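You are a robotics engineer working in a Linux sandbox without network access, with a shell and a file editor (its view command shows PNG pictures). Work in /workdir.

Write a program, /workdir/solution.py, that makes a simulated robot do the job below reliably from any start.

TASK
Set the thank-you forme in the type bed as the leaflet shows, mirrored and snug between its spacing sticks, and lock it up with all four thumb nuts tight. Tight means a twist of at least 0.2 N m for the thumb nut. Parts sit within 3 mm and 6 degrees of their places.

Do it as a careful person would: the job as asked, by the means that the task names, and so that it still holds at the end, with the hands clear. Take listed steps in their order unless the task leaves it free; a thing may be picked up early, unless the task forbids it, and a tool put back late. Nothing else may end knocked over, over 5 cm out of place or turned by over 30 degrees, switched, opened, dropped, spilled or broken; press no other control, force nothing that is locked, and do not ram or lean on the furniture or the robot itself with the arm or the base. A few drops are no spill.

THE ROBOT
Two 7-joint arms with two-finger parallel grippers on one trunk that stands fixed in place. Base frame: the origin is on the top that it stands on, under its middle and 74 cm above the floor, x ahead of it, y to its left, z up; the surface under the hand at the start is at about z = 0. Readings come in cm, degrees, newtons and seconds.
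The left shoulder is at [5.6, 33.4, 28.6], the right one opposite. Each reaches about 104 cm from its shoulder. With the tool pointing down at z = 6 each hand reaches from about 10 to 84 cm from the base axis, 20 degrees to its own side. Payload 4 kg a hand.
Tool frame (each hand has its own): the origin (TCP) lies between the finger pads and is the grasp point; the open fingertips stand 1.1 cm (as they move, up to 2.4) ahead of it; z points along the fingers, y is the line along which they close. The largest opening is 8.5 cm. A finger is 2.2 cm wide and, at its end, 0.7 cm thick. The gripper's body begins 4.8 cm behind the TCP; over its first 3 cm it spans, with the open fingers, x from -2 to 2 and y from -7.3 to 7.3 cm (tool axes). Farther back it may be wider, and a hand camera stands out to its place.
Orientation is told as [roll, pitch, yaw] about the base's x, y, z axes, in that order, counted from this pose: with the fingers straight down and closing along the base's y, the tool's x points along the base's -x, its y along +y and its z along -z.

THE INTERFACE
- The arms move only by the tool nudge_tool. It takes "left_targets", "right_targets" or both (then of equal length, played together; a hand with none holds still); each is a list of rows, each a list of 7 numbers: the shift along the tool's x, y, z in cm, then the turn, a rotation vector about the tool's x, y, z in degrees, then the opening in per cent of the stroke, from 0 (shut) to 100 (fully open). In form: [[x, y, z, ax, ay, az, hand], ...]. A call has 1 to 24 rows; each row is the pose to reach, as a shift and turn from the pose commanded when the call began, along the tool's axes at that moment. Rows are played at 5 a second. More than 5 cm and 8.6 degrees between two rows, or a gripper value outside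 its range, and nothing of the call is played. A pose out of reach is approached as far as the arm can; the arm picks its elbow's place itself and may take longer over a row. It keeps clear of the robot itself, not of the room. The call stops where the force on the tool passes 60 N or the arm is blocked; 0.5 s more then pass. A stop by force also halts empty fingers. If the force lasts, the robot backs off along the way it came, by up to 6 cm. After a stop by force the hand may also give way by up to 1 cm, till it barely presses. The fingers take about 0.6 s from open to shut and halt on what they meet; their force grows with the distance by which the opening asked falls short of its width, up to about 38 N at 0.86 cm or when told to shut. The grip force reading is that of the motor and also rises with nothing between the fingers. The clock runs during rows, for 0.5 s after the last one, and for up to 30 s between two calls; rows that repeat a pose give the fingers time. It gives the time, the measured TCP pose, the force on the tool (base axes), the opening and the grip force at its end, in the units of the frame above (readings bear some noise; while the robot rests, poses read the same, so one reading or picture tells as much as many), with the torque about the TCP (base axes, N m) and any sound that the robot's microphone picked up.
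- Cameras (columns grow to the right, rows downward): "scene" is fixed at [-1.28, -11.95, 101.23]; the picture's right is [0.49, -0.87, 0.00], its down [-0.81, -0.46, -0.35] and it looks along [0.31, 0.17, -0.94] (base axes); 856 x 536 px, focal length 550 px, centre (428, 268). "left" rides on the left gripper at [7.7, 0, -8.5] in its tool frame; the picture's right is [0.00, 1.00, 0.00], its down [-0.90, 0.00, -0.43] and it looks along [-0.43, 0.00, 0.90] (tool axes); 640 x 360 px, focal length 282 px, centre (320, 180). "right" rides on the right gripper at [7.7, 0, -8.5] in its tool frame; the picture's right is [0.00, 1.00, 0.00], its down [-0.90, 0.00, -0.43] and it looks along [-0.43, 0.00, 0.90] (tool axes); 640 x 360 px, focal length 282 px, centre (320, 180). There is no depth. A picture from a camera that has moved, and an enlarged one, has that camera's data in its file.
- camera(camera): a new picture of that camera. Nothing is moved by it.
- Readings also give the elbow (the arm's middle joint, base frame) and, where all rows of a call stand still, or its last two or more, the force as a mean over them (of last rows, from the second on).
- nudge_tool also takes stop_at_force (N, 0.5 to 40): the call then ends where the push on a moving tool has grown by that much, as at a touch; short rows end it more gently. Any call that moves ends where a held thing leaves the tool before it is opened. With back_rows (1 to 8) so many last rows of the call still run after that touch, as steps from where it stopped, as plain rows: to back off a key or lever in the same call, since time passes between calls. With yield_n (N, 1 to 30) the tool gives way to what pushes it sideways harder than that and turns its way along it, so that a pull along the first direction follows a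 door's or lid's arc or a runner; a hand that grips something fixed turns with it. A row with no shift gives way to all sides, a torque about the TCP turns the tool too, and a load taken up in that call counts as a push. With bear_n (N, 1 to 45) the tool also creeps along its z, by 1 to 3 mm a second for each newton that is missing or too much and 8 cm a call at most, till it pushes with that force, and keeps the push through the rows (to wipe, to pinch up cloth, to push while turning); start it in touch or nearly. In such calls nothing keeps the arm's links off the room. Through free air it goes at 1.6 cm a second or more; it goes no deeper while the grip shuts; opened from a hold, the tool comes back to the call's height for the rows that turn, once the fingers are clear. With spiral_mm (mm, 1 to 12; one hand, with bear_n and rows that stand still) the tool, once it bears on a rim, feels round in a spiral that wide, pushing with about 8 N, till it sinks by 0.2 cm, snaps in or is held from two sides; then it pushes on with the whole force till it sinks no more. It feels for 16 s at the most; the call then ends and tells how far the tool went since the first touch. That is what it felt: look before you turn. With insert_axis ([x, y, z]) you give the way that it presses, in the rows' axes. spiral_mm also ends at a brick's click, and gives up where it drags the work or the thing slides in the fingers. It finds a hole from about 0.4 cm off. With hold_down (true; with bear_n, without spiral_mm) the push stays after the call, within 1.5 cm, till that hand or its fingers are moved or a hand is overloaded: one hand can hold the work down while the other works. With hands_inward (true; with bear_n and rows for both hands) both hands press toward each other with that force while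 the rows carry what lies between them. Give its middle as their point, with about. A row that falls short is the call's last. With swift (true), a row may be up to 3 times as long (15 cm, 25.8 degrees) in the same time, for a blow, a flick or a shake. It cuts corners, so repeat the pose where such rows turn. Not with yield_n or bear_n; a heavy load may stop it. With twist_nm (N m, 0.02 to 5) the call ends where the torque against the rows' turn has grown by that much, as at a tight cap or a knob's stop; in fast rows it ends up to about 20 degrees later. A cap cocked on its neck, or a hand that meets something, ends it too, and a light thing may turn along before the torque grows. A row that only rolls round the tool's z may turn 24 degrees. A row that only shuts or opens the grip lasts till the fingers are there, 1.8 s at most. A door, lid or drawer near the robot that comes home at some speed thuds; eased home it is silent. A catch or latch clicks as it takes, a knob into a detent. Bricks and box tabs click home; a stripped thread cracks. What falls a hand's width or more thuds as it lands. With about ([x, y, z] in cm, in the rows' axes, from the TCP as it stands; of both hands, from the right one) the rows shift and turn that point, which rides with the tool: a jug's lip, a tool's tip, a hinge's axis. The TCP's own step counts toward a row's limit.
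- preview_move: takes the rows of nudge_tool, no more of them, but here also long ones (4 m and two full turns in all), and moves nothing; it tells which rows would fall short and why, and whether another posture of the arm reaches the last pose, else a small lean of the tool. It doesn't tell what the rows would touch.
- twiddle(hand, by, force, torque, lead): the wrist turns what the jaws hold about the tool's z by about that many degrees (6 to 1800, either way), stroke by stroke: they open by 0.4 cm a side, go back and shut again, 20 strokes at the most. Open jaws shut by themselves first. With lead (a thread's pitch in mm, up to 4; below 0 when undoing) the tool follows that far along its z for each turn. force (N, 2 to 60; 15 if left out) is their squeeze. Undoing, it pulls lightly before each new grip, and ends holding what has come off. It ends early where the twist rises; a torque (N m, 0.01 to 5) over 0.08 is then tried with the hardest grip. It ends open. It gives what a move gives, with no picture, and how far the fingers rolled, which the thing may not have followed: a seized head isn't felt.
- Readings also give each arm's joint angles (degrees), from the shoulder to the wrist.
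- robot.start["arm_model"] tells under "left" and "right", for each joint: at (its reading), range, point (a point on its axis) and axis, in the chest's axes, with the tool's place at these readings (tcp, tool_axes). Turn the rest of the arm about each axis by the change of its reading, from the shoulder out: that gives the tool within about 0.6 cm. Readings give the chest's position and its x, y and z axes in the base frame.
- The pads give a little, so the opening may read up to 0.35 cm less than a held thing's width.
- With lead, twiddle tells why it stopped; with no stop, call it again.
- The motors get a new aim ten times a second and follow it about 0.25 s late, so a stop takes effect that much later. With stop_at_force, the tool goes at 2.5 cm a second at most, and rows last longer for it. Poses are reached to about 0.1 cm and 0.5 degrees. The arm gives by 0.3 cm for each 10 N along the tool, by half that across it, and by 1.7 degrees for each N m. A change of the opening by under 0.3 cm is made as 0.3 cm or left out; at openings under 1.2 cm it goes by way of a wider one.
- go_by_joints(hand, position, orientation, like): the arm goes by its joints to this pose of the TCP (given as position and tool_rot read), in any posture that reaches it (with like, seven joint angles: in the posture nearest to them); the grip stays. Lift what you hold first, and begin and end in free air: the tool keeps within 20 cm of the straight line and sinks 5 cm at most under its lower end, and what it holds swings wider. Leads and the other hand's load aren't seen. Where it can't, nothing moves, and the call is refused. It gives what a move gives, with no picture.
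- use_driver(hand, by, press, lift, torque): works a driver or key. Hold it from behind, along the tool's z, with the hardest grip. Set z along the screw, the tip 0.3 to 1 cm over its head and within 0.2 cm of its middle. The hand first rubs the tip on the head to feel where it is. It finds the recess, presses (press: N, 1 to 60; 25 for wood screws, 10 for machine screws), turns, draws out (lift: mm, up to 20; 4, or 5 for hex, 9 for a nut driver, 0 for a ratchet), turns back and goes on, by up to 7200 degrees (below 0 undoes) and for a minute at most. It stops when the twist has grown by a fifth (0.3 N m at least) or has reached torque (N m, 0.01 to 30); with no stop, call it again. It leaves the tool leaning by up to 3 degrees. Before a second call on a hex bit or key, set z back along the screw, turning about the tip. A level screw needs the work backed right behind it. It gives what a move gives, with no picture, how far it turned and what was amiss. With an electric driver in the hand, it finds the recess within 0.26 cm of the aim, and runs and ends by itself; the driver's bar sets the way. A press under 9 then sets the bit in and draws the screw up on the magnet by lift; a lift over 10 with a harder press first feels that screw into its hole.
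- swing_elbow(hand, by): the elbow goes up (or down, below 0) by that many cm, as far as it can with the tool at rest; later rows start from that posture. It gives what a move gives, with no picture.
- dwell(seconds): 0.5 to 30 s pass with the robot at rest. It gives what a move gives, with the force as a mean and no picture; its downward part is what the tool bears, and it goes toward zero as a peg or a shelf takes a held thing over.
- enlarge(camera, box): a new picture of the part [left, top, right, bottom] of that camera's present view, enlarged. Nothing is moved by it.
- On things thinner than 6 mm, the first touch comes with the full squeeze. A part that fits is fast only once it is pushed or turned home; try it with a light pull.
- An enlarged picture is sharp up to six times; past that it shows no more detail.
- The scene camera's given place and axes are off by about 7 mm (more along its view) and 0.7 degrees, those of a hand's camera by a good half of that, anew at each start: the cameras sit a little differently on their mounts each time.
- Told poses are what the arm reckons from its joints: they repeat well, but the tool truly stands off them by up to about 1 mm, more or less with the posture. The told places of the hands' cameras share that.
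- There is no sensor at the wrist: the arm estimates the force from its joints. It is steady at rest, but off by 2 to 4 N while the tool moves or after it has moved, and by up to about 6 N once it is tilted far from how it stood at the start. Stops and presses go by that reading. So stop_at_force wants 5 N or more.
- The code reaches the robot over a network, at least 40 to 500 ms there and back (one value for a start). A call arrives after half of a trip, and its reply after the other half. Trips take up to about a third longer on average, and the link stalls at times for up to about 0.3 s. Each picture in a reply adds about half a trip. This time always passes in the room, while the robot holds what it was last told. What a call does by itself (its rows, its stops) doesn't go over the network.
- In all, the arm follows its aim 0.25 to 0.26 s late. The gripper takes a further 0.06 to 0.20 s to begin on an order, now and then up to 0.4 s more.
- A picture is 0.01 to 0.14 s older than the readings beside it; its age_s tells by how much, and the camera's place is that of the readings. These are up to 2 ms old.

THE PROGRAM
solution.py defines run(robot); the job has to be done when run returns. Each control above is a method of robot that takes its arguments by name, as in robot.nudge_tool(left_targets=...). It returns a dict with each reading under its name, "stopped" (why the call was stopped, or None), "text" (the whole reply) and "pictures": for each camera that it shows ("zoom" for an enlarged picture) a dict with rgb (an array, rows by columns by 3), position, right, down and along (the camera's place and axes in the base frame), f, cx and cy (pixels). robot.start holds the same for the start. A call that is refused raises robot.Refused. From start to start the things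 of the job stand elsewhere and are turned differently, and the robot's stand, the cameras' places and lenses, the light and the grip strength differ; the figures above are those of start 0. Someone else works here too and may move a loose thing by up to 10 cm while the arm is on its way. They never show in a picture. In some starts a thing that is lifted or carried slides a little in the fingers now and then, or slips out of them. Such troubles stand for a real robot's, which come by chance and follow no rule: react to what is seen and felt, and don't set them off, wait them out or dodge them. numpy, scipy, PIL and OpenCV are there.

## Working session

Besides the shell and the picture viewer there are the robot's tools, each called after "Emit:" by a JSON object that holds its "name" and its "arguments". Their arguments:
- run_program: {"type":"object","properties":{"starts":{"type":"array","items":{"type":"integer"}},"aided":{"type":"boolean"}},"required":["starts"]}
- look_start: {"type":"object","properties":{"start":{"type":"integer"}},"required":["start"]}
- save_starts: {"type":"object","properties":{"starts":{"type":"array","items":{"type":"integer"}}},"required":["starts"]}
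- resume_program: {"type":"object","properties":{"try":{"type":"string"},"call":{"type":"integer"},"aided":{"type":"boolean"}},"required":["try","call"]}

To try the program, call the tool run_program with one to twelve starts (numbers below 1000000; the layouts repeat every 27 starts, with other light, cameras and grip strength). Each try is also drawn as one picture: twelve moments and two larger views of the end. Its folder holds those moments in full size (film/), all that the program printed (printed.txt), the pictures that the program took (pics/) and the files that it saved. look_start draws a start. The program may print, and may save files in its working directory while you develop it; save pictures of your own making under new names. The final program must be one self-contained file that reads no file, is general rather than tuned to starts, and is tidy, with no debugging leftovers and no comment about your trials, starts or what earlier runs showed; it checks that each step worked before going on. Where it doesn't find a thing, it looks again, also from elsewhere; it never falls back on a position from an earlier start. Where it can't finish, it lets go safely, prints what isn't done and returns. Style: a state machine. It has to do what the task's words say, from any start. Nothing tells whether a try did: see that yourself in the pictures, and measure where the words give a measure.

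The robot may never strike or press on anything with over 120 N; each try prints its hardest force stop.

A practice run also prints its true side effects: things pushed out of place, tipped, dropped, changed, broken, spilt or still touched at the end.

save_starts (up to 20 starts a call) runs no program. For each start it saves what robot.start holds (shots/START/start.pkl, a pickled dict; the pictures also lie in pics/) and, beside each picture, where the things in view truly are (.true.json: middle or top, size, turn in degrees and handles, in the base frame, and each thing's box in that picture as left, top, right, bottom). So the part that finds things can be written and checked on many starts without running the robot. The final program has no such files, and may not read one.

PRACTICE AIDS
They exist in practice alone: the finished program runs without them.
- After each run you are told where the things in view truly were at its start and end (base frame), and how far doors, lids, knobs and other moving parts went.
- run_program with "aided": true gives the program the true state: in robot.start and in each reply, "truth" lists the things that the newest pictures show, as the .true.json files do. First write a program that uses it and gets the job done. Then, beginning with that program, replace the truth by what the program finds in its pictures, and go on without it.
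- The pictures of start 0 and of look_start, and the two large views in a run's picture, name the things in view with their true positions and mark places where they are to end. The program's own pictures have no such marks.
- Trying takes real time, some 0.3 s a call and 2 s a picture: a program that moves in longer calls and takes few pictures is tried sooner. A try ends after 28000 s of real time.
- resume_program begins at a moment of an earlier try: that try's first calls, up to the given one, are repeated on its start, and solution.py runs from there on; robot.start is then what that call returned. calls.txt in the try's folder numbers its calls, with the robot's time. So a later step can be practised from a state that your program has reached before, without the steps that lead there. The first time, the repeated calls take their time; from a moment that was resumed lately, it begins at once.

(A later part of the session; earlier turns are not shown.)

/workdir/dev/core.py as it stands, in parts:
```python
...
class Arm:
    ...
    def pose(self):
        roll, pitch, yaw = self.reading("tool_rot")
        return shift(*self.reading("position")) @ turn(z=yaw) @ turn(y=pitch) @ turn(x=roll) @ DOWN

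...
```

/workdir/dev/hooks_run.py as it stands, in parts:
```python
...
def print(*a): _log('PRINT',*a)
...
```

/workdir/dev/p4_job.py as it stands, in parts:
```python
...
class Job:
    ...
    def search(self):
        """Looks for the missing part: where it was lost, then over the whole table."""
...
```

Emit:
{"name": "run_program", "arguments": {"starts": [0,1,2,3,4,5,6,7], "aided": true}}

```text
start 0: the program ran to its end; ended at 1226 s after 589 calls; force stops 0; side effects: none; picture: runs/012_start0/film.png
truly, at the start (base frame, cm): spacing stick middle [21.5, -13.6, 0.7], turned -115.0 degrees; letter t type middle [33.3, 30.8, 1.7], turned -89.0 degrees; letter h type middle [40.1, 42.9, 1.7], turned 91.0 degrees; letter a type middle [26.4, 24.7, 1.7], turned -86.0 degrees; letter n type middle [26.2, 36.7, 1.7], turned -89.0 degrees; letter k type middle [40.4, 24.9, 1.7], turned 89.0 degrees; spacing stick middle [29.7, -19.1, 0.7], turned -78.0 degrees; heart ornament middle [33.1, 42.8, 1.7], turned -93.0 degrees; letter y type middle [40.2, 36.9, 1.7], turned -89.0 degrees; letter o type middle [26.3, 30.7, 1.7], turned -87.0 degrees; letter u type middle [33.4, 24.8, 1.7], turned 91.0 degrees; heart ornament middle [26.1, 42.7, 1.7], turned 95.0 degrees; spacing stick middle [39.3, -14.9, 0.7], turned -105.0 degrees; lock bar middle [50.0, -9.5, 0.7], turned 177.0 degrees; lock bar middle [50.8, -23.0, 0.7], turned 60.0 degrees; thumb nut middle [21.1, -22.9, 0.8], turned -74.0 degrees
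truly, at the end (base frame, cm): spacing stick middle [36.8, 2.9, 1.7], turned -90.0 degrees; letter t type middle [43.7, -2.4, 2.2], turned -90.0 degrees; letter h type middle [43.7, 0.2, 2.2], turned -90.0 degrees; letter a type middle [43.7, 2.9, 2.2], turned -90.0 degrees; letter n type middle [43.8, 5.6, 2.2], turned -90.0 degrees; letter k type middle [43.8, 8.2, 2.2], turned -90.0 degrees; spacing stick middle [41.4, 2.9, 1.7], turned -90.0 degrees; heart ornament middle [39.1, -2.5, 2.2], turned -90.0 degrees; letter y type middle [39.1, 0.0, 2.2], turned -90.0 degrees; letter o type middle [39.1, 2.7, 2.2], turned 90.0 degrees; letter u type middle [39.2, 5.6, 2.2], turned -90.0 degrees; heart ornament middle [39.2, 8.3, 2.2], turned -90.0 degrees; spacing stick middle [46.1, 3.0, 1.7], turned -90.0 degrees; lock bar middle [41.5, 12.0, 1.7], turned 180.0 degrees; lock bar middle [33.6, 2.9, 1.7], turned -90.0 degrees; thumb nut middle [32.5, 17.7, 1.0], turned -32.0 degrees

start 1: the program ran to its end; ended at 1936 s after 562 calls; force stops 0; side effects: none; picture: runs/012_start1/film.png
truly, at the start (base frame, cm): spacing stick middle [13.9, 10.9, 0.7], turned -136.0 degrees; letter t type middle [54.1, 36.9, 1.7], turned -145.0 degrees; letter h type middle [68.0, 38.0, 1.7], turned 35.0 degrees; letter a type middle [45.2, 39.2, 1.7], turned -142.0 degrees; letter n type middle [55.1, 46.0, 1.7], turned -145.0 degrees; letter k type middle [53.2, 27.7, 1.7], turned 33.0 degrees; spacing stick middle [15.3, 8.0, 0.7], turned -135.0 degrees; heart ornament middle [64.0, 43.7, 1.7], turned -149.0 degrees; letter y type middle [63.1, 34.6, 1.7], turned -145.0 degrees; letter o type middle [50.1, 42.6, 1.7], turned -143.0 degrees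; letter u type middle [49.2, 33.4, 1.7], turned 35.0 degrees; heart ornament middle [60.0, 49.5, 1.7], turned 39.0 degrees; spacing stick middle [28.0, -3.5, 0.7], turned 62.0 degrees; lock bar middle [21.6, 27.9, 0.7], turned 100.0 degrees; lock bar middle [8.7, 20.3, 0.7], turned -142.0 degrees; thumb nut middle [2.3, 8.3, 0.8], turned -172.0 degrees
truly, at the end (base frame, cm): spacing stick middle [35.2, 18.4, 1.7], turned -135.0 degrees; letter t type middle [36.3, 9.8, 2.2], turned -135.0 degrees; letter h type middle [38.1, 11.6, 2.2], turned -135.0 degrees; letter a type middle [40.0, 13.5, 2.2], turned -135.0 degrees; letter n type middle [41.9, 15.4, 2.2], turned -135.0 degrees; letter k type middle [43.7, 17.2, 2.2], turned -135.0 degrees; spacing stick middle [38.4, 15.2, 1.7], turned -135.0 degrees; heart ornament middle [33.0, 13.0, 2.2], turned -135.0 degrees; letter y type middle [34.8, 14.8, 2.2], turned -135.0 degrees; letter o type middle [36.7, 16.7, 2.2], turned -135.0 degrees; letter u type middle [38.7, 18.7, 2.2], turned -135.0 degrees; heart ornament middle [40.6, 20.6, 2.2], turned -135.0 degrees; spacing stick middle [41.7, 11.9, 1.7], turned -135.0 degrees; lock bar middle [44.8, 21.7, 1.6], turned 135.0 degrees; lock bar middle [32.9, 20.7, 1.7], turned -135.0 degrees; thumb nut middle [34.3, 23.8, 3.1], turned -144.0 degrees

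start 2: the program ran to its end; ended at 1778 s after 621 calls; force stops 0; side effects: none; picture: runs/012_start2/film.png
truly, at the start (base frame, cm): spacing stick middle [22.4, 24.1, 0.7], turned -103.0 degrees; letter t type middle [55.5, 46.0, 1.7], turned -114.0 degrees; letter h type middle [66.7, 54.2, 1.7], turned 66.0 degrees; letter a type middle [46.7, 43.4, 1.7], turned -111.0 degrees; letter n type middle [51.5, 54.4, 1.7], turned -114.0 degrees; letter k type middle [59.5, 37.7, 1.7], turned 64.0 degrees; spacing stick middle [15.1, 8.3, 0.7], turned -145.0 degrees; heart ornament middle [60.3, 57.0, 1.7], turned -118.0 degrees; letter y type middle [64.3, 48.7, 1.7], turned -114.0 degrees; letter o type middle [49.1, 48.9, 1.7], turned -112.0 degrees; letter u type middle [53.1, 40.6, 1.7], turned 66.0 degrees; heart ornament middle [53.9, 59.8, 1.7], turned 70.0 degrees; spacing stick middle [22.0, 8.4, 0.7], turned -137.0 degrees; lock bar middle [30.4, 4.9, 0.7], turned 121.0 degrees; lock bar middle [4.2, -9.5, 0.7], turned -131.0 degrees; thumb nut middle [1.6, 11.4, 0.8], turned -121.0 degrees
truly, at the end (base frame, cm): spacing stick middle [42.0, 18.7, 1.7], turned -135.0 degrees; letter t type middle [39.8, 13.3, 2.2], turned -135.0 degrees; letter h type middle [41.6, 15.1, 2.2], turned -135.0 degrees; letter a type middle [43.6, 17.1, 2.2], turned -135.0 degrees; letter n type middle [45.4, 18.9, 2.2], turned -135.0 degrees; letter k type middle [47.2, 20.7, 2.2], turned -135.0 degrees; spacing stick middle [38.7, 22.0, 1.7], turned -135.0 degrees; heart ornament middle [44.1, 24.1, 2.2], turned -135.0 degrees; letter y type middle [38.3, 18.3, 2.2], turned -135.0 degrees; letter o type middle [40.2, 20.2, 2.2],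 turned 45.0 degrees; letter u type middle [42.2, 22.2, 2.2], turned -135.0 degrees; heart ornament middle [36.5, 16.5, 2.2], turned -135.0 degrees; spacing stick middle [45.2, 15.5, 1.7], turned 45.0 degrees; lock bar middle [48.3, 25.2, 1.7], turned 135.0 degrees; lock bar middle [36.5, 24.3, 1.7], turned -135.0 degrees; thumb nut middle [13.7, 14.9, 1.3], turned -90.0 degrees

start 3: the program ran to its end; ended at 2043 s after 625 calls; force stops 0; side effects: none; picture: runs/012_start3/film.png
truly, at the start (base frame, cm): spacing stick middle [11.9, 19.3, 0.7], turned -136.0 degrees; letter t type middle [59.7, 49.7, 1.7], turned -161.0 degrees; letter h type middle [73.3, 46.9, 1.7], turned 19.0 degrees; letter a type middle [51.7, 54.4, 1.7], turned -158.0 degrees; letter n type middle [63.1, 58.3, 1.7], turned -161.0 degrees; letter k type middle [56.2, 41.2, 1.7], turned 17.0 degrees; spacing stick middle [15.7, 17.3, 0.7], turned -124.0 degrees; heart ornament middle [71.0, 53.6, 1.7], turned -165.0 degrees; letter y type middle [67.6, 45.0, 1.7], turned -161.0 degrees; letter o type middle [57.4, 56.3, 1.7], turned -159.0 degrees; letter u type middle [54.0, 47.8, 1.7], turned 19.0 degrees; heart ornament middle [68.8, 60.2, 1.7], turned 23.0 degrees; spacing stick middle [27.7, 13.3, 0.7], turned -117.0 degrees; lock bar middle [21.1, 39.7, 0.7], turned -24.0 degrees; lock bar middle [18.2, -10.4, 0.7], turned -17.0 degrees; thumb nut middle [5.4, 19.2, 0.8], turned -135.0 degrees
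truly, at the end (base frame, cm): spacing stick middle [38.7, 29.0, 1.7], turned -135.0 degrees; letter t type middle [39.8, 20.4, 2.2], turned -135.0 degrees; letter h type middle [41.7, 22.2, 2.2], turned -135.0 degrees; letter a type middle [43.6, 24.1, 2.2], turned -135.0 degrees; letter n type middle [45.4, 26.0, 2.2], turned -135.0 degrees; letter k type middle [47.2, 27.8, 2.2], turned -135.0 degrees; spacing stick middle [42.0, 25.8, 1.7], turned -135.0 degrees; heart ornament middle [36.5, 23.5, 2.2], turned -135.0 degrees; letter y type middle [38.3, 25.4, 2.2], turned -135.0 degrees; letter o type middle [40.2, 27.3, 2.2], turned -135.0 degrees; letter u type middle [42.2, 29.3, 2.2], turned -135.0 degrees; heart ornament middle [44.1, 31.2, 2.2], turned -135.0 degrees; spacing stick middle [45.3, 22.5, 1.7], turned -135.0 degrees; lock bar middle [48.3, 32.3, 1.7], turned 135.0 degrees; lock bar middle [36.4, 31.3, 1.7], turned -135.0 degrees; thumb nut middle [46.9, 35.3, 3.1], turned -135.0 degrees

start 4: the program ran to its end; ended at 931 s after 577 calls; force stops 0; side effects: none; picture: runs/012_start4/film.png
truly, at the start (base frame, cm): spacing stick middle [19.2, -20.8, 0.7], turned -83.0 degrees; letter t type middle [28.6, 28.6, 1.7], turned -91.0 degrees; letter h type middle [35.9, 40.4, 1.7], turned 89.0 degrees; letter n type middle [21.7, 34.7, 1.7], turned -91.0 degrees; letter k type middle [35.5, 22.4, 1.7], turned 87.0 degrees; spacing stick middle [24.7, -23.0, 0.7], turned -81.0 degrees; heart ornament middle [28.9, 40.6, 1.7], turned -95.0 degrees; letter y type middle [35.7, 34.4, 1.7], turned -91.0 degrees; letter o type middle [21.6, 28.7, 1.7], turned -89.0 degrees; letter u type middle [28.5, 22.6, 1.7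], turned 89.0 degrees; heart ornament middle [21.9, 40.7, 1.7], turned 93.0 degrees; spacing stick middle [32.7, -19.3, 0.7], turned 124.0 degrees; lock bar middle [9.0, -18.1, 0.7], turned -106.0 degrees; lock bar middle [55.0, -38.8, 0.7], turned 8.0 degrees; thumb nut middle [31.4, -41.4, 0.8], turned -98.0 degrees; thumb nut middle [16.3, -32.1, 0.8], turned -120.0 degrees
truly, at the end (base frame, cm): spacing stick middle [31.0, -2.1, 1.7], turned -90.0 degrees; letter t type middle [38.8, -7.4, 2.2], turned -90.0 degrees; letter h type middle [38.8, -4.8, 2.2], turned -90.0 degrees; letter a type middle [38.8, -2.1, 2.2], turned -90.0 degrees; letter n type middle [38.8, 0.5, 2.2], turned -90.0 degrees; letter k type middle [38.7, 3.1, 2.2], turned -90.0 degrees; spacing stick middle [36.5, -2.1, 1.7], turned -90.0 degrees; heart ornament middle [34.2, -7.5, 2.2], turned -90.0 degrees; letter y type middle [34.2, -4.9, 2.2], turned -90.0 degrees; letter o type middle [34.2, -2.2, 2.2], turned -90.0 degrees; letter u type middle [34.2, 0.6, 2.2], turned -90.0 degrees; spacing stick middle [41.1, -2.1, 1.7], turned -90.0 degrees; lock bar middle [36.4, 7.0, 1.7], turned -180.0 degrees; lock bar middle [28.6, -2.1, 2.8], turned -90.0 degrees; thumb nut middle [31.4, -41.4, 0.8], turned -98.0 degrees; thumb nut middle [16.3, -32.1, 0.8], turned -120.0 degrees

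start 5: the program ran to its end; ended at 126 s after 88 calls; force stops 0; side effects: none; picture: runs/012_start5/film.png
truly, at the start (base frame, cm): spacing stick middle [21.4, 20.7, 0.7], turned -121.0 degrees; letter t type middle [58.6, 51.2, 1.7], turned -155.0 degrees; letter h type middle [72.5, 49.9, 1.7], turned 25.0 degrees; letter a type middle [50.3, 55.0, 1.7], turned -152.0 degrees; letter n type middle [61.1, 60.1, 1.7], turned -155.0 degrees; letter k type middle [56.2, 42.3, 1.7], turned 23.0 degrees; spacing stick middle [21.3, 14.2, 0.7], turned -135.0 degrees; heart ornament middle [69.5, 56.2, 1.7], turned -159.0 degrees; letter y type middle [67.0, 47.4, 1.7], turned -155.0 degrees; letter o type middle [55.7, 57.5, 1.7], turned -153.0 degrees; letter u type middle [53.2, 48.7, 1.7], turned 25.0 degrees; heart ornament middle [66.6, 62.6, 1.7], turned 29.0 degrees; spacing stick middle [26.8, 12.1, 0.7], turned -136.0 degrees; lock bar middle [29.2, 32.0, 0.7], turned -129.0 degrees; lock bar middle [19.0, -14.9, 0.7], turned 147.0 degrees; thumb nut middle [27.1, 5.4, 0.8], turned -124.0 degrees
truly, at the end (base frame, cm): spacing stick middle [21.4, 20.7, 0.7], turned -121.0 degrees; letter t type middle [58.6, 51.2, 1.7], turned -155.0 degrees; letter h type middle [72.5, 49.9, 1.7], turned 25.0 degrees; letter a type middle [50.3, 55.0, 1.7], turned -152.0 degrees; letter n type middle [61.1, 60.1, 1.7], turned -155.0 degrees; letter k type middle [56.2, 42.3, 1.7], turned 23.0 degrees; spacing stick middle [21.3, 14.2, 0.7], turned -135.0 degrees; heart ornament middle [69.5, 56.2, 1.7], turned -159.0 degrees; letter y type middle [67.0, 47.4, 1.7], turned -155.0 degrees; letter o type middle [55.7, 57.5, 1.7],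 turned -153.0 degrees; letter u type middle [53.2, 48.7, 1.7], turned 25.0 degrees; heart ornament middle [66.6, 62.6, 1.7], turned 29.0 degrees; spacing stick middle [26.8, 12.1, 0.7], turned -136.0 degrees; lock bar middle [29.2, 32.0, 0.7], turned -129.0 degrees; lock bar middle [19.0, -14.9, 0.7], turned 147.0 degrees; thumb nut middle [27.1, 5.4, 0.8], turned -124.0 degrees

start 6: the program ran to its end; ended at 426 s after 376 calls; force stops 0; side effects: none; picture: runs/012_start6/film.png
truly, at the start (base frame, cm): spacing stick middle [17.5, 17.2, 0.7], turned -106.0 degrees; letter t type middle [53.6, 44.9, 1.7], turned -135.0 degrees; letter h type middle [67.0, 48.6, 1.7], turned 45.0 degrees; letter a type middle [44.4, 45.6, 1.7], turned -132.0 degrees; letter n type middle [52.8, 54.1, 1.7], turned -135.0 degrees; letter k type middle [54.4, 35.7, 1.7], turned 43.0 degrees; spacing stick middle [23.9, 12.2, 0.7], turned -150.0 degrees; heart ornament middle [62.0, 53.5, 1.7], turned -139.0 degrees; letter y type middle [62.8, 44.3, 1.7], turned -135.0 degrees; letter o type middle [48.6, 49.8, 1.7], turned -133.0 degrees; letter u type middle [49.4, 40.7, 1.7], turned 45.0 degrees; heart ornament middle [57.1, 58.4, 1.7], turned 49.0 degrees; spacing stick middle [30.0, 5.0, 0.7], turned 58.0 degrees; lock bar middle [25.8, 31.2, 0.7], turned 75.0 degrees; lock bar middle [36.9, -6.5, 0.7], turned -95.0 degrees; thumb nut middle [8.7, 10.4, 0.8], turned -135.0 degrees
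truly, at the end (base frame, cm): spacing stick middle [17.5, 17.2, 0.7], turned -106.0 degrees; letter t type middle [43.3, 9.8, 2.2], turned -135.0 degrees; letter h type middle [45.2, 11.6, 2.2], turned -135.0 degrees; letter a type middle [47.2, 45.2, 1.7], turned -132.0 degrees; letter n type middle [52.8, 54.1, 1.7], turned -135.0 degrees; letter k type middle [54.4, 35.7, 1.7], turned 43.0 degrees; heart ornament middle [62.0, 53.5, 1.7], turned -139.0 degrees; letter y type middle [62.8, 44.3, 1.7], turned -135.0 degrees; letter o type middle [48.6, 49.8, 1.7], turned -133.0 degrees; letter u type middle [49.6, 40.8, 1.7], turned 44.0 degrees; heart ornament middle [57.1, 58.4, 1.7], turned 49.0 degrees; spacing stick middle [48.8, 11.9, 1.7], turned -135.0 degrees; lock bar middle [25.8, 31.2, 0.7], turned 75.0 degrees; lock bar middle [36.9, -6.5, 0.7], turned -95.0 degrees; thumb nut middle [8.7, 10.4, 0.8], turned -135.0 degrees; thumb nut middle [15.1, -8.4, 0.8], turned 140.0 degrees

start 7: the program ran to its end; ended at 409 s after 463 calls; force stops 0; side effects: none; picture: runs/012_start7/film.png
truly, at the start (base frame, cm): spacing stick middle [24.4, 26.4, 0.7], turned -127.0 degrees; letter t type middle [68.3, 43.7, 1.7], turned -127.0 degrees; letter h type middle [81.1, 49.1, 1.7], turned 53.0 degrees; letter a type middle [59.1, 43.1, 1.7], turned -124.0 degrees; letter n type middle [66.4, 52.7, 1.7], turned -127.0 degrees; letter k type middle [70.3, 34.7, 1.7], turned 51.0 degrees; spacing stick middle [24.9, 18.7, 0.7], turned -131.0 degrees; heart ornament middle [75.6, 53.3, 1.7], turned -131.0 degrees; letter y type middle [77.5, 44.3, 1.7], turned -127.0 degrees; letter o type middle [62.7, 47.9, 1.7], turned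 -125.0 degrees; letter u type middle [64.7, 38.9, 1.7], turned 53.0 degrees; heart ornament middle [70.0, 57.5, 1.7], turned 57.0 degrees; spacing stick middle [30.3, 14.4, 0.7], turned -131.0 degrees; lock bar middle [41.7, 12.4, 0.7], turned -70.0 degrees; lock bar middle [36.8, -2.7, 0.7], turned 34.0 degrees; thumb nut middle [17.2, 25.6, 0.8], turned -129.0 degrees
truly, at the end (base frame, cm): spacing stick middle [24.4, 26.4, 0.7], turned -127.0 degrees; letter t type middle [46.9, 20.4, 2.2], turned -135.0 degrees; letter h type middle [81.1, 49.1, 1.7], turned 53.0 degrees; letter a type middle [59.1, 43.1, 1.7], turned -124.0 degrees; letter n type middle [66.4, 52.7, 1.7], turned -127.0 degrees; letter k type middle [70.3, 34.7, 1.7], turned 51.0 degrees; spacing stick middle [24.9, 18.7, 0.7], turned -131.0 degrees; heart ornament middle [75.6, 53.3, 1.7], turned -131.0 degrees; letter y type middle [77.5, 44.3, 1.7], turned -127.0 degrees; letter o type middle [62.7, 47.9, 1.7], turned -125.0 degrees; letter u type middle [64.7, 38.9, 1.7], turned 53.0 degrees; heart ornament middle [70.0, 57.5, 1.7], turned 57.0 degrees; spacing stick middle [52.3, 22.6, 1.7], turned -135.0 degrees; lock bar middle [41.7, 12.4, 0.7], turned -70.0 degrees; lock bar middle [36.8, -2.7, 0.7], turned 34.0 degrees; thumb nut middle [17.2, 25.6, 0.8], turned -129.0 degrees
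```

```bash
cd /workdir/runs && for s in 0 1 2 3 4 5 6 7; do echo "== $s"; awk '/^STATE/{st=$0} /PRINT|Traceback|Error/{print "  " substr(st,7) " | " $0} /^END/{print}' 012_start$s/log.txt | cut -c1-190 | head -14; done
```

```text
== 0
  start_nut thumb nut 2 #482 real 922 | PRINT start_nut: the bed is not where it was
  start_nut thumb nut 2 #497 real 948 | PRINT start_nut: the bed is not where it was
  start_nut thumb nut 2 #512 real 976 | PRINT start_nut: the bed is not where it was
  start_nut thumb nut 2 #527 real 1002 | PRINT start_nut: the bed is not where it was
  start_nut thumb nut 2 #542 real 1028 | PRINT start_nut: the bed is not where it was
  start_nut thumb nut 2 #557 real 1056 | PRINT start_nut: the bed is not where it was
  start_nut thumb nut 2 #572 real 1082 | PRINT start_nut: the bed is not where it was
  start_nut thumb nut 2 #587 real 1107 | PRINT start_nut: the bed is not where it was
  finish thumb nut 2 #588 real 1107 | PRINT Not done: thumb nut 2, thumb nut 3, thumb nut 4.
END real 1111
== 1
  carry U in line 2 #305 real 405 | PRINT carry: stopped in row 6 (left hand): the held thing left the tool; the commanded pose is now the measured one
  finish  #560 real 2456 | PRINT The forme is set and locked up.
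END real 2459
== 2
  carry thumb nut 3 #504 real 1387 | PRINT carry: stopped in row 5 (right hand): the held thing left the tool; the commanded pose is now the measured one
  search thumb nut 4 #548 real 1758 | PRINT search: there is no clear way for the arm
  search thumb nut 4 #565 real 1777 | PRINT search: there is no clear way for the arm
  finish thumb nut 4 #620 real 1837 | PRINT Not done: thumb nut 4.
END real 1839
== 3
  carry thumb nut 2 #460 real 991 | PRINT carry: stopped in row 5 (right hand): the held thing left the tool; the commanded pose is now the measured one
  pick thumb nut 2 #478 real 1025 | PRINT pick: stopped in row 4 (right hand): the arm was blocked (upper arm on something outside); the commanded pose is now the measured one
  search thumb nut 2 #482 real 1028 | PRINT search: the arm fell short
  finish  #623 real 2555 | PRINT The forme is set and locked up.
END real 2558
== 4
  survey  #35 real 31 | PRINT survey: the arm fell short
  push_stick spacing stick 3 #455 real 560 | PRINT push_stick: the fingers met something on their way down
  carry foot lock bar #511 real 640 | PRINT carry: stopped in row 5 (right hand): the held thing left the tool; the commanded pose is now the measured one
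  carry foot lock bar #512 real 641 | PRINT carry: the lock bar has left the fingers
  carry foot lock bar #523 real 651 | PRINT carry: stopped in row 4 (right hand): the held thing left the tool; the commanded pose is now the measured one
  search foot lock bar #549 real 684 | PRINT search: the arm fell short
  search foot lock bar #566 real 703 | PRINT search: the arm fell short
  search foot lock bar #571 real 707 | PRINT search: the arm fell short
  finish foot lock bar #575 real 709 | PRINT Not done: foot lock bar, thumb nut 1, thumb nut 2, thumb nut 3, thumb nut 4.
END real 713
== 5
  survey  #31 real 30 | PRINT survey: there is no clear way for the arm
  find_bed  #67 real 81 | PRINT find_bed: there is no clear way for the arm
  find_bed  #70 real 84 | PRINT find_bed: there is no clear way for the arm
  find_bed  #73 real 86 | PRINT find_bed: there is no clear way for the arm
  find_bed  #76 real 89 | PRINT find_bed: there is no clear way for the arm
  find_bed  #79 real 91 | PRINT find_bed: there is no clear way for the arm
  find_bed  #82 real 94 | PRINT find_bed: there is no clear way for the arm
  find_bed  #85 real 97 | PRINT find_bed: there is no clear way for the arm
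  finish  #87 real 99 | PRINT finish: nudge_tool was refused: row 10 steps farther than a row can; nothing moved
  finish  #87 real 99 | PRINT Not done: spacing stick 1, T in line 1, H in line 1, A in line 1, N in line 1, K in line 1, spacing stick 2, heart in line 2, Y in line 2, O in line 2, U in lin
END real 100
== 6
  push_stick spacing stick 1 #81 real 90 | PRINT push_stick: the fingers met something on their way down
  pick A in line 1 #179 real 191 | PRINT pick: the fingers met something on their way down
  pick A in line 1 #211 real 217 | PRINT pick: the fingers met something on their way down
  pick A in line 1 #243 real 248 | PRINT pick: the fingers met something on their way down
  pick A in line 1 #275 real 280 | PRINT pick: the fingers met something on their way down
  pick A in line 1 #307 real 311 | PRINT pick: the fingers met something on their way down
  pick A in line 1 #339 real 340 | PRINT pick: the fingers met something on their way down
  pick A in line 1 #371 real 370 | PRINT pick: the fingers met something on their way down
  finish A in line 1 #375 real 375 | PRINT Not done: A in line 1, N in line 1, K in line 1, spacing stick 2, heart in line 2, Y in line 2, O in line 2, U in line 2, heart in line 2, spacing 
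END real 376
== 7
  finish H in line 1 #462 real 447 | PRINT Not done: H in line 1, A in line 1, N in line 1, K in line 1, spacing stick 2, heart in line 2, Y in line 2, O in line 2, U in line 2, heart in lin
END real 449
```

```bash
cd /workdir/runs && cat > ../dev/sl.sh <<'E'
# sl.sh run from to : log lines between call numbers
awk -v a=$2 -v b=$3 '{if(match($0,/^   #[0-9]+/)){n=substr($0,5,RLENGTH-4)+0}} n>=a&&n<=b' /workdir/runs/$1/log.txt | sed -e 's/; the commanded pose.*//' -e 's/stopped in row/ST/' -e "s/'stop_at_force'/F/" -e 's/the force on the tool changed by as much as was asked.*/touch/' | cut -c1-${4:-190}
E
sh ../dev/sl.sh 012_start1 303 310; echo; sh ../dev/sl.sh 012_start2 502 506;echo; sh ../dev/sl.sh 012_start3 458 462; echo;  sh ../dev/sl.sh 012_start4 509 526
```

```text
   #303 look left f721
 seen U (49.29 33.40 1.66 y-144.6 t0.0) q0.94 ~u type d(0.09 -0.00 -0.04) y0 tilt0
   #304 nudge l n10 {F: 8} [49.33,33.41,3.55] [-0.2,0.1,-144.6] [-0.1,0.4,0.9] 4.79 q [ 18 109  34 -16] t533  
   #305 nudge l n3  [49.35,33.41,3.58] [-0.2,0.1,-144.6] [-0.2,0.5,1.1] 3.4 q [ 18 109  34 -16] t535  
    H [-0.05, -0.01, 1.88] tilt 0 at [49.3, 33.4, 1.7] F 32.7
STATE carry U in line 2 #305 real 405
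   #306 nudge l n6  [49.35,33.42,7.69] [-0.2,0.1,-144.6] [-0.5,0.6,-0.1] 3.4 q [ 20 108  40 -19] t537  
    H [-0.06, -0.01, 1.89] tilt 0 at [49.3, 33.4, 5.8] F 33.1
   #307 nudge l n22  [39.76,22.07,7.69] [0.0,-0.1,74.4] [0.3,-0.3,-0.6] 3.4 q [-18 121  32  70] t542  
    H [-0.01, 0.07, 1.89] tilt 0 at [39.7, 22.1, 5.8] F 32.5
   #308 nudge l n6  [37.92,19.84,7.64] [0.0,0.1,45.3] [0.7,2.0,0.5] 0.54 q [-27 123  32  87] t544 ST 6 (left hand): the held thing left the tool
    H [-0.96, 0.12, 5.44] tilt 0 at [38.5, 20.6, 2.2] F 2.5
PRINT carry: ST 6 (left hand): the held thing left the tool
STATE recover U in line 2 #308 real 413
   #309 nudge l n4  [37.9,19.79,10.99] [0.0,0.0,45.3] [0.1,0.5,0.5] 0.0 q [-31 121  38  91] t545  
    H [-1.0, 0.14, 8.79] tilt 0 at [38.5, 20.6, 2.2] F 24.4
   #310 nudge l n3  [37.89,19.79,10.97] [0.0,0.0,45.3] [0.1,0.4,0.5] 8.53 q [-31 121  38  91] t547  
STATE search U in line 2 #310 real 415

   #502 look right f898
 seen thumb nut (11.91 15.02 0.80 y177.0 t0.0) q0.95 ~thumb n d(0.01 0.02 0.00) y88 tilt0
   #503 nudge r n11 {F: 8} [11.84,15.03,2.84] [-0.1,0.3,-92.7] [0.1,-0.8,-0.3] 3.91 q [-2 99 37  3] t1376  
   #504 nudge r n3  [11.84,15.04,2.84] [-0.1,0.3,-92.7] [0.1,-0.7,-0.3] 2.51 q [-2 99 37  3] t1378  
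    H [-0.05, -0.03, 2.04] tilt 0 at [11.8, 15.0, 0.8] F 44.1
STATE carry thumb nut 3 #504 real 1387
   #505 nudge r n6  [11.85,15.05,7.52] [-0.1,0.4,-92.7] [1.0,-1.4,0.0] 0.0 q [-2 97 43  3] t1380 ST 5 (right hand): the held thing left the tool
    H [-0.11, 1.87, 6.22] tilt 90 at [13.7, 14.9, 1.3] F 33.4
PRINT carry: ST 5 (right hand): the held thing left the tool
STATE recover thumb nut 3 #505 real 1388
   #506 nudge r n4  [11.82,15.02,11.04] [-0.1,0.3,-92.7] [-0.1,-0.8,0.5] 0.0 q [-2 96 48  3] t1381  
    H [-0.08, 1.9, 9.74] tilt 90 at [13.7, 14.9, 1.3] F 33.2

   #458 look right f730
 seen thumb nut (5.41 19.18 0.80 y105.5 t0.0) q0.96 ~thumb n d(0.01 -0.02 0.00) y60 tilt0
   #459 nudge r n10 {F: 8} [5.81,19.09,2.77] [0.1,10.0,-14.8] [-2.2,-0.9,1.1] 3.89 q [-15  93  38  79] t988  
   #460 nudge r n3  [5.81,19.09,2.78] [0.1,10.0,-14.8] [-2.3,-0.7,1.3] 2.52 q [-15  93  38  79] t989  
    H [0.07, -0.0, 2.02] tilt 0 at [5.4, 19.2, 0.8] F 34.7
STATE carry thumb nut 2 #460 real 991
   #461 nudge r n6  [5.8,19.02,7.32] [0.1,10.0,-14.8] [-3.2,-1.0,-1.3] 0.0 q [-16  92  44  78] t990 ST 5 (right hand): the held thing left the tool
    H [-0.71, 0.06, 6.5] tilt 0 at [5.4, 19.2, 0.8] F 28.0
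PRINT carry: ST 5 (right hand): the held thing left the tool
STATE recover thumb nut 2 #461 real 992
   #462 nudge r n4  [5.82,19.02,10.99] [0.1,9.9,-14.8] [-0.4,-0.4,-0.9] 0.0 q [-16  90  49  78] t992  
    H [-1.31, 0.05, 10.12] tilt 0 at [5.4, 19.2, 0.8] F 28.0

   #509 look right f411
 seen lock bar (54.99 -38.91 0.65 y-171.9 t0.0) q0.95 ~lock ba d(-0.01 -0.11 -0.05) y0 tilt1
   #510 nudge r n11 {F: 8} [54.93,-38.89,2.73] [-0.2,0.0,-171.9] [0.1,0.7,1.9] 6.4 q [ 1 97 38 16] t833  
   #511 nudge r n3  [54.93,-38.9,2.74] [-0.1,0.0,-171.9] [-0.1,0.8,3.5] 5.0 q [ 1 97 38 16] t834  
    H [0.08, -0.09, 2.04] tilt 1 at [55.0, -38.8, 0.7] F 27.9
STATE carry foot lock bar #511 real 640
   #512 nudge r n6  [55.0,-38.91,7.41] [-0.1,0.2,-171.9] [-1.2,0.0,-1.6] 3.76 q [ 1 95 44 16] t836 ST 5 (right hand): the held thing left the tool
    H [0.06, 0.11, 6.71] tilt 1 at [55.1, -39.0, 0.7] F 1.5
PRINT carry: ST 5 (right hand): the held thing left the tool
STATE recover foot lock bar #512 real 641
STATE carry foot lock bar #512 real 641
   #513 nudge r n3  [54.99,-38.91,7.38] [-0.1,0.1,-171.9] [-1.1,-0.2,-1.4] 0.0 q [ 1 95 45 16] t837  
    H [0.08, 0.12, 6.68] tilt 1 at [55.1, -39.0, 0.7] F 16.7
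   #514 nudge r n3  [54.99,-38.91,7.38] [-0.1,0.1,-171.9] [-1.3,0.0,-1.5] 0.0 q [ 1 95 45 16] t838  
    H [0.08, 0.12, 6.68] tilt 1 at [55.1, -39.0, 0.7] F 17.0
PRINT carry: the lock bar has left the fingers
STATE recover foot lock bar #514 real 643
   #515 nudge r n4  [54.95,-38.99,10.98] [-0.1,0.1,-171.9] [-1.1,0.7,-0.7] 0.0 q [ 1 93 50 16] t839  
    H [0.13, 0.05, 10.28] tilt 1 at [55.1, -39.0, 0.7] F 16.9
   #516 nudge r n3  [54.95,-38.99,10.96] [-0.1,0.1,-171.9] [-1.3,0.7,-0.6] 8.52 q [ 1 93 50 16] t841  
STATE search foot lock bar #516 real 645
   #517 nudge r n5  [53.69,-39.08,20.08] [1.5,12.0,-179.7] [-0.3,-0.4,-1.0] 8.52 q [  3 102  44  10] t843  
   #518 look right f297
 case (28.74 31.52 -0.00 y88.8 t0.0) found ['E', 'R', 'b nut', 'b nut', 'b nut', 'b nut', 'k bar']
  thing lock bar (55.20 -39.09 0.65 y-170.8 t0.0) q0.99 ~lock ba d(0.10 -0.09 -0.05) y0 tilt1
STATE choose foot lock bar #518 real 646
 plan right lay_bar cost 0 w5.0 open 6.4 (55.20 -39.09 2.79 y9.2 t0.0) -> (28.71 -2.12 2.56 y90.0 t0.0)
STATE pick foot lock bar #518 real 646
   #519 nudge r n5  [55.16,-39.05,10.78] [-0.1,-0.1,-170.9] [0.2,-0.3,-0.8] 6.4 q [ 1 93 50 17] t844  
   #520 nudge r n5  [55.22,-39.12,5.82] [0.3,0.0,-170.9] [-0.4,0.8,0.1] 6.4 q [ 1 95 43 17] t846  
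   #521 look right f408
 seen lock bar (55.17 -39.12 0.65 y-170.9 t0.0) q0.94 ~lock ba d(0.07 -0.12 -0.05) y0 tilt1
   #522 nudge r n11 {F: 8} [55.21,-39.11,2.74] [-0.1,-0.2,-170.9] [-0.9,1.1,0.2] 6.4 q [ 1 96 39 17] t849  
   #523 nudge r n3  [55.22,-39.11,2.75] [-0.2,-0.2,-170.9] [-1.3,1.2,0.0] 5.0 q [ 1 96 39 17] t850  
    H [-0.09, -0.12, 2.05] tilt 1 at [55.1, -39.0, 0.7] F 28.3
STATE carry foot lock bar #523 real 651
   #524 nudge r n6  [55.16,-39.14,7.41] [-0.1,-0.2,-170.9] [-0.2,0.2,-1.9] 5.0 q [ 1 94 45 17] t852  
    H [-0.05, -0.05, 2.01] tilt 1 at [55.1, -39.1, 5.4] F 28.0
   #525 nudge r n21  [50.16,-32.19,7.44] [-0.1,0.3,167.2] [-0.1,-0.5,-0.7] 0.0 q [  7 106  39  -8] t854 ST 4 (right hand): the held thing left the tool
    H [1.81, 0.73, 6.75] tilt 0 at [51.8, -33.3, 0.7] F 21.5
PRINT carry: ST 4 (right hand): the held thing left the tool
STATE recover foot lock bar #525 real 654
   #526 nudge r n4  [50.15,-32.21,11.01] [-0.1,0.3,167.2] [-0.4,0.1,-1.6] 0.0 q [  8 104  44  -8] t855  
    H [1.8, 0.72, 10.32] tilt 0 at [51.8, -33.3, 0.7] F 22.3
```

```bash
cd /workdir/runs && cat > ../dev/slides.py <<'E'
import sys,glob,re,numpy as np
for f in sorted(sum((glob.glob('/workdir/runs/%s_*/log.txt'%r) for r in sys.argv[1:]),[])):
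    first=None;st='';n=''
    for l in open(f):
        if l.startswith('STATE'):
            st=l.split('#')[0][6:]
            if st.startswith('pick'): first=None
        if l.startswith('   #'): n=l.split()[0]
        if l.startswith('    H'):
            h=np.array(eval(l[6:l.index(']')+1])); t=int(re.search(r'tilt (\d+)',l)[1])
            if first is None: first=h,t
            elif np.linalg.norm(h-first[0])>0.22 or abs(t-first[1])>2 and 0: print(f.split('/')[3],n,st,(h-first[0]).round(2),first[1],'->',t,l.split()[-1]); first=h,t
        if 'hold False' in l: print('     ',f.split('/')[3],n,prev.strip(),l.strip())
        prev=l
E
python3 ../dev/slides.py 012 | cut -c1-250
```

```text
012_start1 #75 carry spacing stick 1  [-0.1  -0.09  0.18] 0 -> 0 33.1
012_start1 #192 carry K in line 1  [0.17 0.14 0.  ] 0 -> 0 32.8
012_start1 #308 carry U in line 2  [-0.91  0.13  3.56] 0 -> 0 2.5
012_start1 #309 recover U in line 2  [-0.04  0.02  3.35] 0 -> 0 24.4
012_start2 #170 carry N in line 1  [-0.01  0.04  0.38] 0 -> 0 43.5
      012_start2 #171 fit measure_hold N [0.07, 0.0, 0.33, 0.02, -0.04, -0.05] q0.79 hold False N (44.52 20.17 5.42 y45.4 t0.1) q0.00 ~n type d(0.02 0.07 0.02) y0 tilt0
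012_start2 #505 carry thumb nut 3  [-0.06  1.9   4.18] 0 -> 90 33.4
012_start2 #506 recover thumb nut 3  [0.03 0.03 3.52] 90 -> 90 33.2
012_start3 #461 carry thumb nut 2  [-0.78  0.06  4.48] 0 -> 0 28.0
012_start3 #462 recover thumb nut 2  [-0.6  -0.01  3.62] 0 -> 0 28.0
      012_start3 #475 fit measure_hold thumb nut [-0.06, -0.04, -0.13, 0.01, -47.54, -0.0] q0.60 hold False thumb nut (20.93 11.72 5.40 y-61.3 t47.7) q0.00 ~thumb n d(-0.17 -0.28 0.10) y-31 tilt1
012_start4 #279 carry K in line 1  [-0.01  0.19  0.45] 0 -> 0 27.9
      012_start4 #280 fit measure_hold K [0.02, 0.02, 0.39, 0.0, 1.04, -0.01] q0.75 hold False K (37.34 3.29 5.33 y89.7 t1.0) q0.00 ~k type d(0.04 -0.01 0.03) y-0 tilt0
012_start4 #465 recover spacing stick 3  [ 8.09 -0.6   7.33] 0 -> 0 22.2
012_start4 #512 carry foot lock bar  [-0.02  0.2   4.67] 1 -> 1 1.5
012_start4 #515 recover foot lock bar  [ 0.07 -0.06  3.57] 1 -> 1 16.9
012_start4 #525 carry foot lock bar  [1.9  0.85 4.7 ] 1 -> 0 21.5
012_start4 #526 recover foot lock bar  [-0.01 -0.01  3.57] 0 -> 0 22.3
012_start6 #87 recover spacing stick 1  [-0.02  1.48  7.25] 0 -> 0 32.2
```

```bash
cd /workdir/runs; S="sh ../dev/sl.sh"; $S 012_start0 479 482; echo; $S 012_start3 463 483 | grep -v '    H'; echo; $S 012_start4 30 36; echo;  $S 012_start4 446 470 | grep -v '    H'
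```

```text
   #479 nudge l n3  [21.11,-22.92,2.85] [-0.2,0.0,116.3] [0.5,-1.2,2.0] 2.48 q [ -1  76  51 -12] t1020  
    H [-0.02, 0.01, 2.05] tilt 0 at [21.1, -22.9, 0.8] F 37.5
STATE carry thumb nut 2 #479 real 915
   #480 nudge l n6  [21.1,-22.92,7.45] [-0.2,0.0,116.3] [-0.3,-0.1,-0.9] 2.48 q [ -1  75  56 -12] t1022  
    H [-0.02, -0.0, 2.05] tilt 0 at [21.1, -22.9, 5.4] F 37.6
   #481 nudge l n18  [37.97,13.27,7.37] [0.0,-0.1,150.1] [-0.6,-1.1,0.7] 2.48 q [  4 118  32   2] t1026  
    H [-0.07, 0.01, 2.07] tilt 0 at [37.9, 13.3, 5.3] F 37.5
   #482 look left f944
  fit measure_hold thumb nut [-0.0, -0.03, 0.02, -0.09, 0.31, 0.0] q1.00
  fit measure_hold thumb nut [0.01, -0.03, 0.0, -0.01, 0.04, 0.0] q1.00
 hold True thumb nut (37.96 13.31 5.32 y150.1 t0.1) q0.00 ~thumb n d(0.06 0.01 0.02) y10 tilt0
STATE start_nut thumb nut 2 #482 real 922

   #463 nudge r n3  [5.82,19.02,10.96] [0.1,9.9,-14.8] [-0.5,-0.4,-0.9] 8.53 q [-16  90  49  78] t994  
STATE search thumb nut 2 #463 real 994
   #464 nudge r n22  [17.99,4.55,16.28] [0.0,-0.1,-118.0] [-1.2,0.3,1.5] 8.53 q [ 11 109  50  -4] t999  
   #465 nudge r n15  [10.04,18.96,21.49] [-0.3,0.1,-180.0] [-1.5,-2.4,1.0] 8.53 q [ 26  80  70 -73] t1002  
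   #466 look right f327
 case (62.46 50.61 0.00 y18.8 t0.0) found ['E', 'R', 'b nut', 'b nut', 'b nut']
  thing thumb nut (5.36 19.24 0.80 y3.3 t0.0) q0.93 ~thumb n d(-0.04 0.04 -0.00) y-42 tilt0
  thing thumb nut (6.40 10.61 0.80 y87.6 t0.0) q0.99 
  thing thumb nut (9.09 5.49 0.80 y52.7 t0.0) q0.99 
STATE choose thumb nut 2 #466 real 1000
 plan right put_down cost 10 w2.5 open 3.9 (5.73 19.05 2.74 y153.3 t10.0) -> (21.00 12.00 0.80 y-71.7 t0.0)
STATE pick thumb nut 2 #466 real 1002
   #467 nudge r n22  [18.01,4.47,16.2] [-0.2,-0.2,-67.5] [-0.5,-1.0,0.9] 3.89 q [  0 109  50  40] t1010  
   #468 nudge r n13  [5.66,19.13,10.7] [0.2,9.9,-26.8] [-1.2,-0.6,1.5] 3.89 q [-14  92  45  66] t1014  
   #469 nudge r n5  [5.76,19.0,5.74] [0.2,9.9,-26.8] [-0.2,-0.6,3.0] 3.89 q [-14  94  38  67] t1015  
   #470 look right f730
 seen thumb nut (5.37 19.18 0.80 y3.3 t0.0) q0.97 ~thumb n d(-0.03 -0.02 0.00) y-42 tilt0
   #471 nudge r n10 {F: 8} [5.76,18.98,2.79] [-0.4,10.2,-26.4] [-1.8,-0.3,2.2] 3.89 q [-14  95  35  67] t1018  
   #472 nudge r n3  [5.76,18.99,2.81] [-0.4,10.3,-26.4] [-2.0,-0.6,2.5] 2.48 q [-14  95  35  67] t1020  
STATE carry thumb nut 2 #472 real 1012
   #473 nudge r n6  [5.73,19.02,7.43] [-0.4,10.2,-26.4] [-1.2,-1.1,-1.7] 2.48 q [-14  93  41  68] t1022  
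   #474 nudge r n13  [20.92,11.52,7.32] [0.1,9.8,-101.9] [-2.5,1.4,0.3] 2.48 q [ 10 111  26  22] t1025  
   #475 look right f812
  fit measure_hold thumb nut [-0.06, -0.04, -0.13, 0.01, -47.54, -0.0] q0.60
 hold False thumb nut (20.93 11.72 5.40 y-61.3 t47.7) q0.00 ~thumb n d(-0.17 -0.28 0.10) y-31 tilt1
STATE put_down thumb nut 2 #475 real 1019
   #476 nudge r n16 {F: 6} [20.7,10.79,3.02] [-0.1,48.4,-101.8] [-1.4,-0.3,-1.4] 2.48 q [-33 145 -67  36] t1028  
   #477 nudge r n3  [20.7,10.78,2.98] [-0.2,48.3,-101.8] [-1.3,-0.4,-1.0] 3.15 q [-32 145 -66  36] t1030  
   #478 nudge r n7  [20.77,10.7,11.02] [0.0,48.2,-101.6] [-2.4,-1.1,-2.6] 3.15 q [-87 145 -79  87] t1033  
STATE choose thumb nut 2 #478 real 1025
 plan left start_nut cost 0 w2.5 open 3.9 (21.00 12.00 2.84 y-41.7 t0.0) -> (46.86 35.41 3.10 y-15.0 t0.0)
STATE pick thumb nut 2 #478 real 1025
   #479 swing r n0 {'by': 30} [20.74,10.74,10.98] [0.0,48.2,-101.6] [-3.5,-1.2,-1.0] 3.15 q [-69 145 -62  68] t1034  
   #480 nudge r n13  [23.66,3.72,13.02] [-10.8,36.0,-119.8] [-1.5,-1.6,0.4] 3.15 q [-76 143 -39  72] t1036 ST 4 (right hand): the arm was blocked (upper arm on something outside); the c {'th
PRINT pick: ST 4 (right hand): the arm was blocked (upper arm on something outside)
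STATE recover thumb nut 2 #480 real 1027
   #481 nudge l n3  [15.92,60.21,19.92] [0.0,0.2,139.9] [-0.6,0.1,0.9] 3.99 q [ -3 122  52 110] t1037  {'stops so far': 1}
   #482 nudge l n3  [15.92,60.21,19.92] [0.0,0.2,139.9] [-0.6,0.1,0.9] 8.48 q [ -3 122  52 110] t1039  {'stops so far': 1}
STATE search thumb nut 2 #482 real 1028
   #483 swing r n0 {'by': 30} [23.61,3.77,12.97] [-10.7,35.9,-119.7] [-1.3,-1.5,0.2] 3.15 q [-32 144 -19   4] t1042  {'stops so far': 1}

   #30 look left f321
   #31 nudge l n10  [29.44,6.68,10.96] [-0.3,0.2,50.7] [0.1,0.5,-1.2] 8.52 q [-42 120  41  51] t56  
   #32 swing l n0 {'by': 30} [29.45,6.66,10.92] [-0.3,0.2,50.7] [-0.3,0.5,-0.5] 8.52 q [-20 120  37  67] t58  
   #33 look left f307
   #34 nudge l n10  [35.84,-8.12,20.92] [0.2,0.2,-4.3] [1.3,1.4,-0.2] 8.52 q [-36  81  70 113] t61  
   #35 look left f442
  fit calibrate bed [0.01, 0.06, -0.0, 0.0, 0.0, 0.1, -0.23, -0.16, -0.07, 0.12, -0.01, 0.14] q0.87
 bed (41.69 -8.60 0.00 y90.1 t0.0) ([-0.23, -0.16, -0.07, 0.12, -0.01, 0.14], array([ 0.11,  0.  , -0.23], dtype=float32)) ([-0.16, 0.01, 0.49, 0.42, -0.05, 0.21], array([ 0.1 ,  0.  , -0.23
STATE survey  #35 real 31
   #36 nudge l n10  [26.4,24.38,25.53] [-0.2,-0.2,30.1] [0.7,-1.4,-0.9] 8.52 q [-26 124  64 134] t64  

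   #446 nudge l n5  [19.11,-20.77,5.76] [-0.1,-0.1,96.9] [-0.5,-1.0,3.1] 2.6 q [-18  81  52  -6] t729  
   #447 look left f356
 seen spacing stick (19.08 -20.76 0.70 y97.1 t0.0) q0.95 ~spacing d(-0.12 0.04 -0.00) y0 tilt0
   #448 nudge l n11 {F: 8} [19.14,-20.77,2.71] [0.2,0.1,97.2] [0.6,0.0,0.1] 2.6 q [-17  82  48  -7] t732  
   #449 nudge l n3  [19.14,-20.77,2.73] [0.2,0.1,97.2] [0.8,-0.5,0.5] 1.2 q [-17  82  48  -7] t733  
STATE carry spacing stick 3 #449 real 546
   #450 nudge l n6  [19.13,-20.75,7.38] [0.2,0.1,97.2] [0.1,-0.8,-2.1] 1.2 q [-18  81  54  -6] t735  
   #451 nudge l n11  [30.44,-2.06,7.34] [-0.2,-0.3,90.1] [1.4,1.3,-0.2] 1.2 q [-21 108  40  16] t738  
   #452 look left f302
  fit measure_hold spacing stick [-0.17, 0.07, 0.12, 0.04, 0.35, 0.06] q0.89
  fit measure_hold spacing stick [-0.15, 0.06, 0.0, 0.0, 0.0, 0.11] q0.83
 hold True spacing stick (30.39 -1.88 5.31 y90.0 t0.4) q0.00 ~spacing d(-0.01 0.22 0.01) y-0 tilt1
STATE put_down spacing stick 3 #452 real 551
   #453 nudge l n12 {F: 6} [30.4,-2.08,3.75] [0.2,0.0,90.0] [1.8,0.7,3.2] 1.2 q [-19 109  34  14] t741 ST 11 (left hand): touch
   #454 nudge l n3  [30.23,-2.08,3.74] [0.4,0.0,90.0] [-0.4,0.2,1.6] 1.84 q [-20 109  34  14] t742  
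   #455 nudge l n8  [30.38,-2.06,11.74] [0.2,0.0,90.0] [0.3,-0.2,-3.3] 1.88 q [-24 105  46  19] t745  
STATE choose spacing stick 3 #455 real 560
STATE push_stick spacing stick 3 #455 real 560
   #456 nudge l n3  [30.9,-2.19,11.83] [0.3,0.0,90.0] [-0.8,0.3,-0.9] 4.0 q [-24 104  47  19] t746  
   #457 look left f373
  fit look_at_bed bed [0.06, 0.07, 0.02, -0.0, 0.0, 0.05] q0.77
 seen spacing stick (30.34 -1.93 1.67 y89.8 t0.0) q0.86 ~spacing d(-0.06 0.17 -0.03) y-0 tilt0
   #458 nudge l n3  [30.9,-2.19,11.83] [0.3,0.0,90.0] [-0.8,0.3,-0.9] 0.0 q [-24 104  47  19] t748  
   #459 nudge l n5  [28.57,-2.02,6.87] [-0.4,-0.1,90.1] [0.4,0.4,-0.2] 0.0 q [-21 110  37  13] t749  
   #460 nudge l n10 {F: 6} [28.5,-2.04,3.84] [0.0,0.2,89.6] [0.8,-2.5,2.0] 0.0 q [-19 112  32  12] t752  
   #461 nudge l n10 {F: 8} [30.13,-2.09,3.91] [0.8,-0.3,89.9] [-1.4,-0.6,-1.3] 0.0 q [-20 109  35  15] t754 ST 9 (left hand): touch
   #462 nudge l n7  [28.56,-2.05,6.9] [-0.1,0.1,89.9] [-3.4,-0.1,-3.0] 0.0 q [-21 110  37  13] t756  
   #463 nudge l n7  [31.28,6.17,6.82] [-0.2,0.1,89.9] [0.3,-3.9,-2.1] 0.0 q [-22 119  32  22] t758  
   #464 nudge l n10 {F: 6} [31.3,6.2,6.4] [-0.1,0.1,89.9] [-0.6,-1.8,0.7] 0.0 q [-21 120  31  21] t759 ST 3 (left hand): touch
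PRINT push_stick: the fingers met something on their way down
STATE recover spacing stick 3 #464 real 575
   #465 nudge l n5  [31.34,6.13,11.04] [-0.1,0.1,89.9] [-0.6,-0.1,-1.8] 0.0 q [-26 117  40  25] t761  
   #466 nudge l n3  [31.34,6.13,11.02] [-0.1,0.1,89.9] [-0.5,-0.1,-1.9] 8.52 q [-26 117  40  25] t763  
STATE search spacing stick 3 #466 real 577
   #467 nudge l n7  [31.0,7.59,20.18] [-2.6,11.6,119.8] [-0.4,0.8,-2.6] 8.52 q [-24 122  39  10] t765  
   #468 look left f306
   #469 nudge l n5  [34.77,-3.69,20.06] [-1.9,11.7,119.9] [-0.2,0.0,-1.8] 8.52 q [-22 104  45  -4] t767  
   #470 look left f304
```

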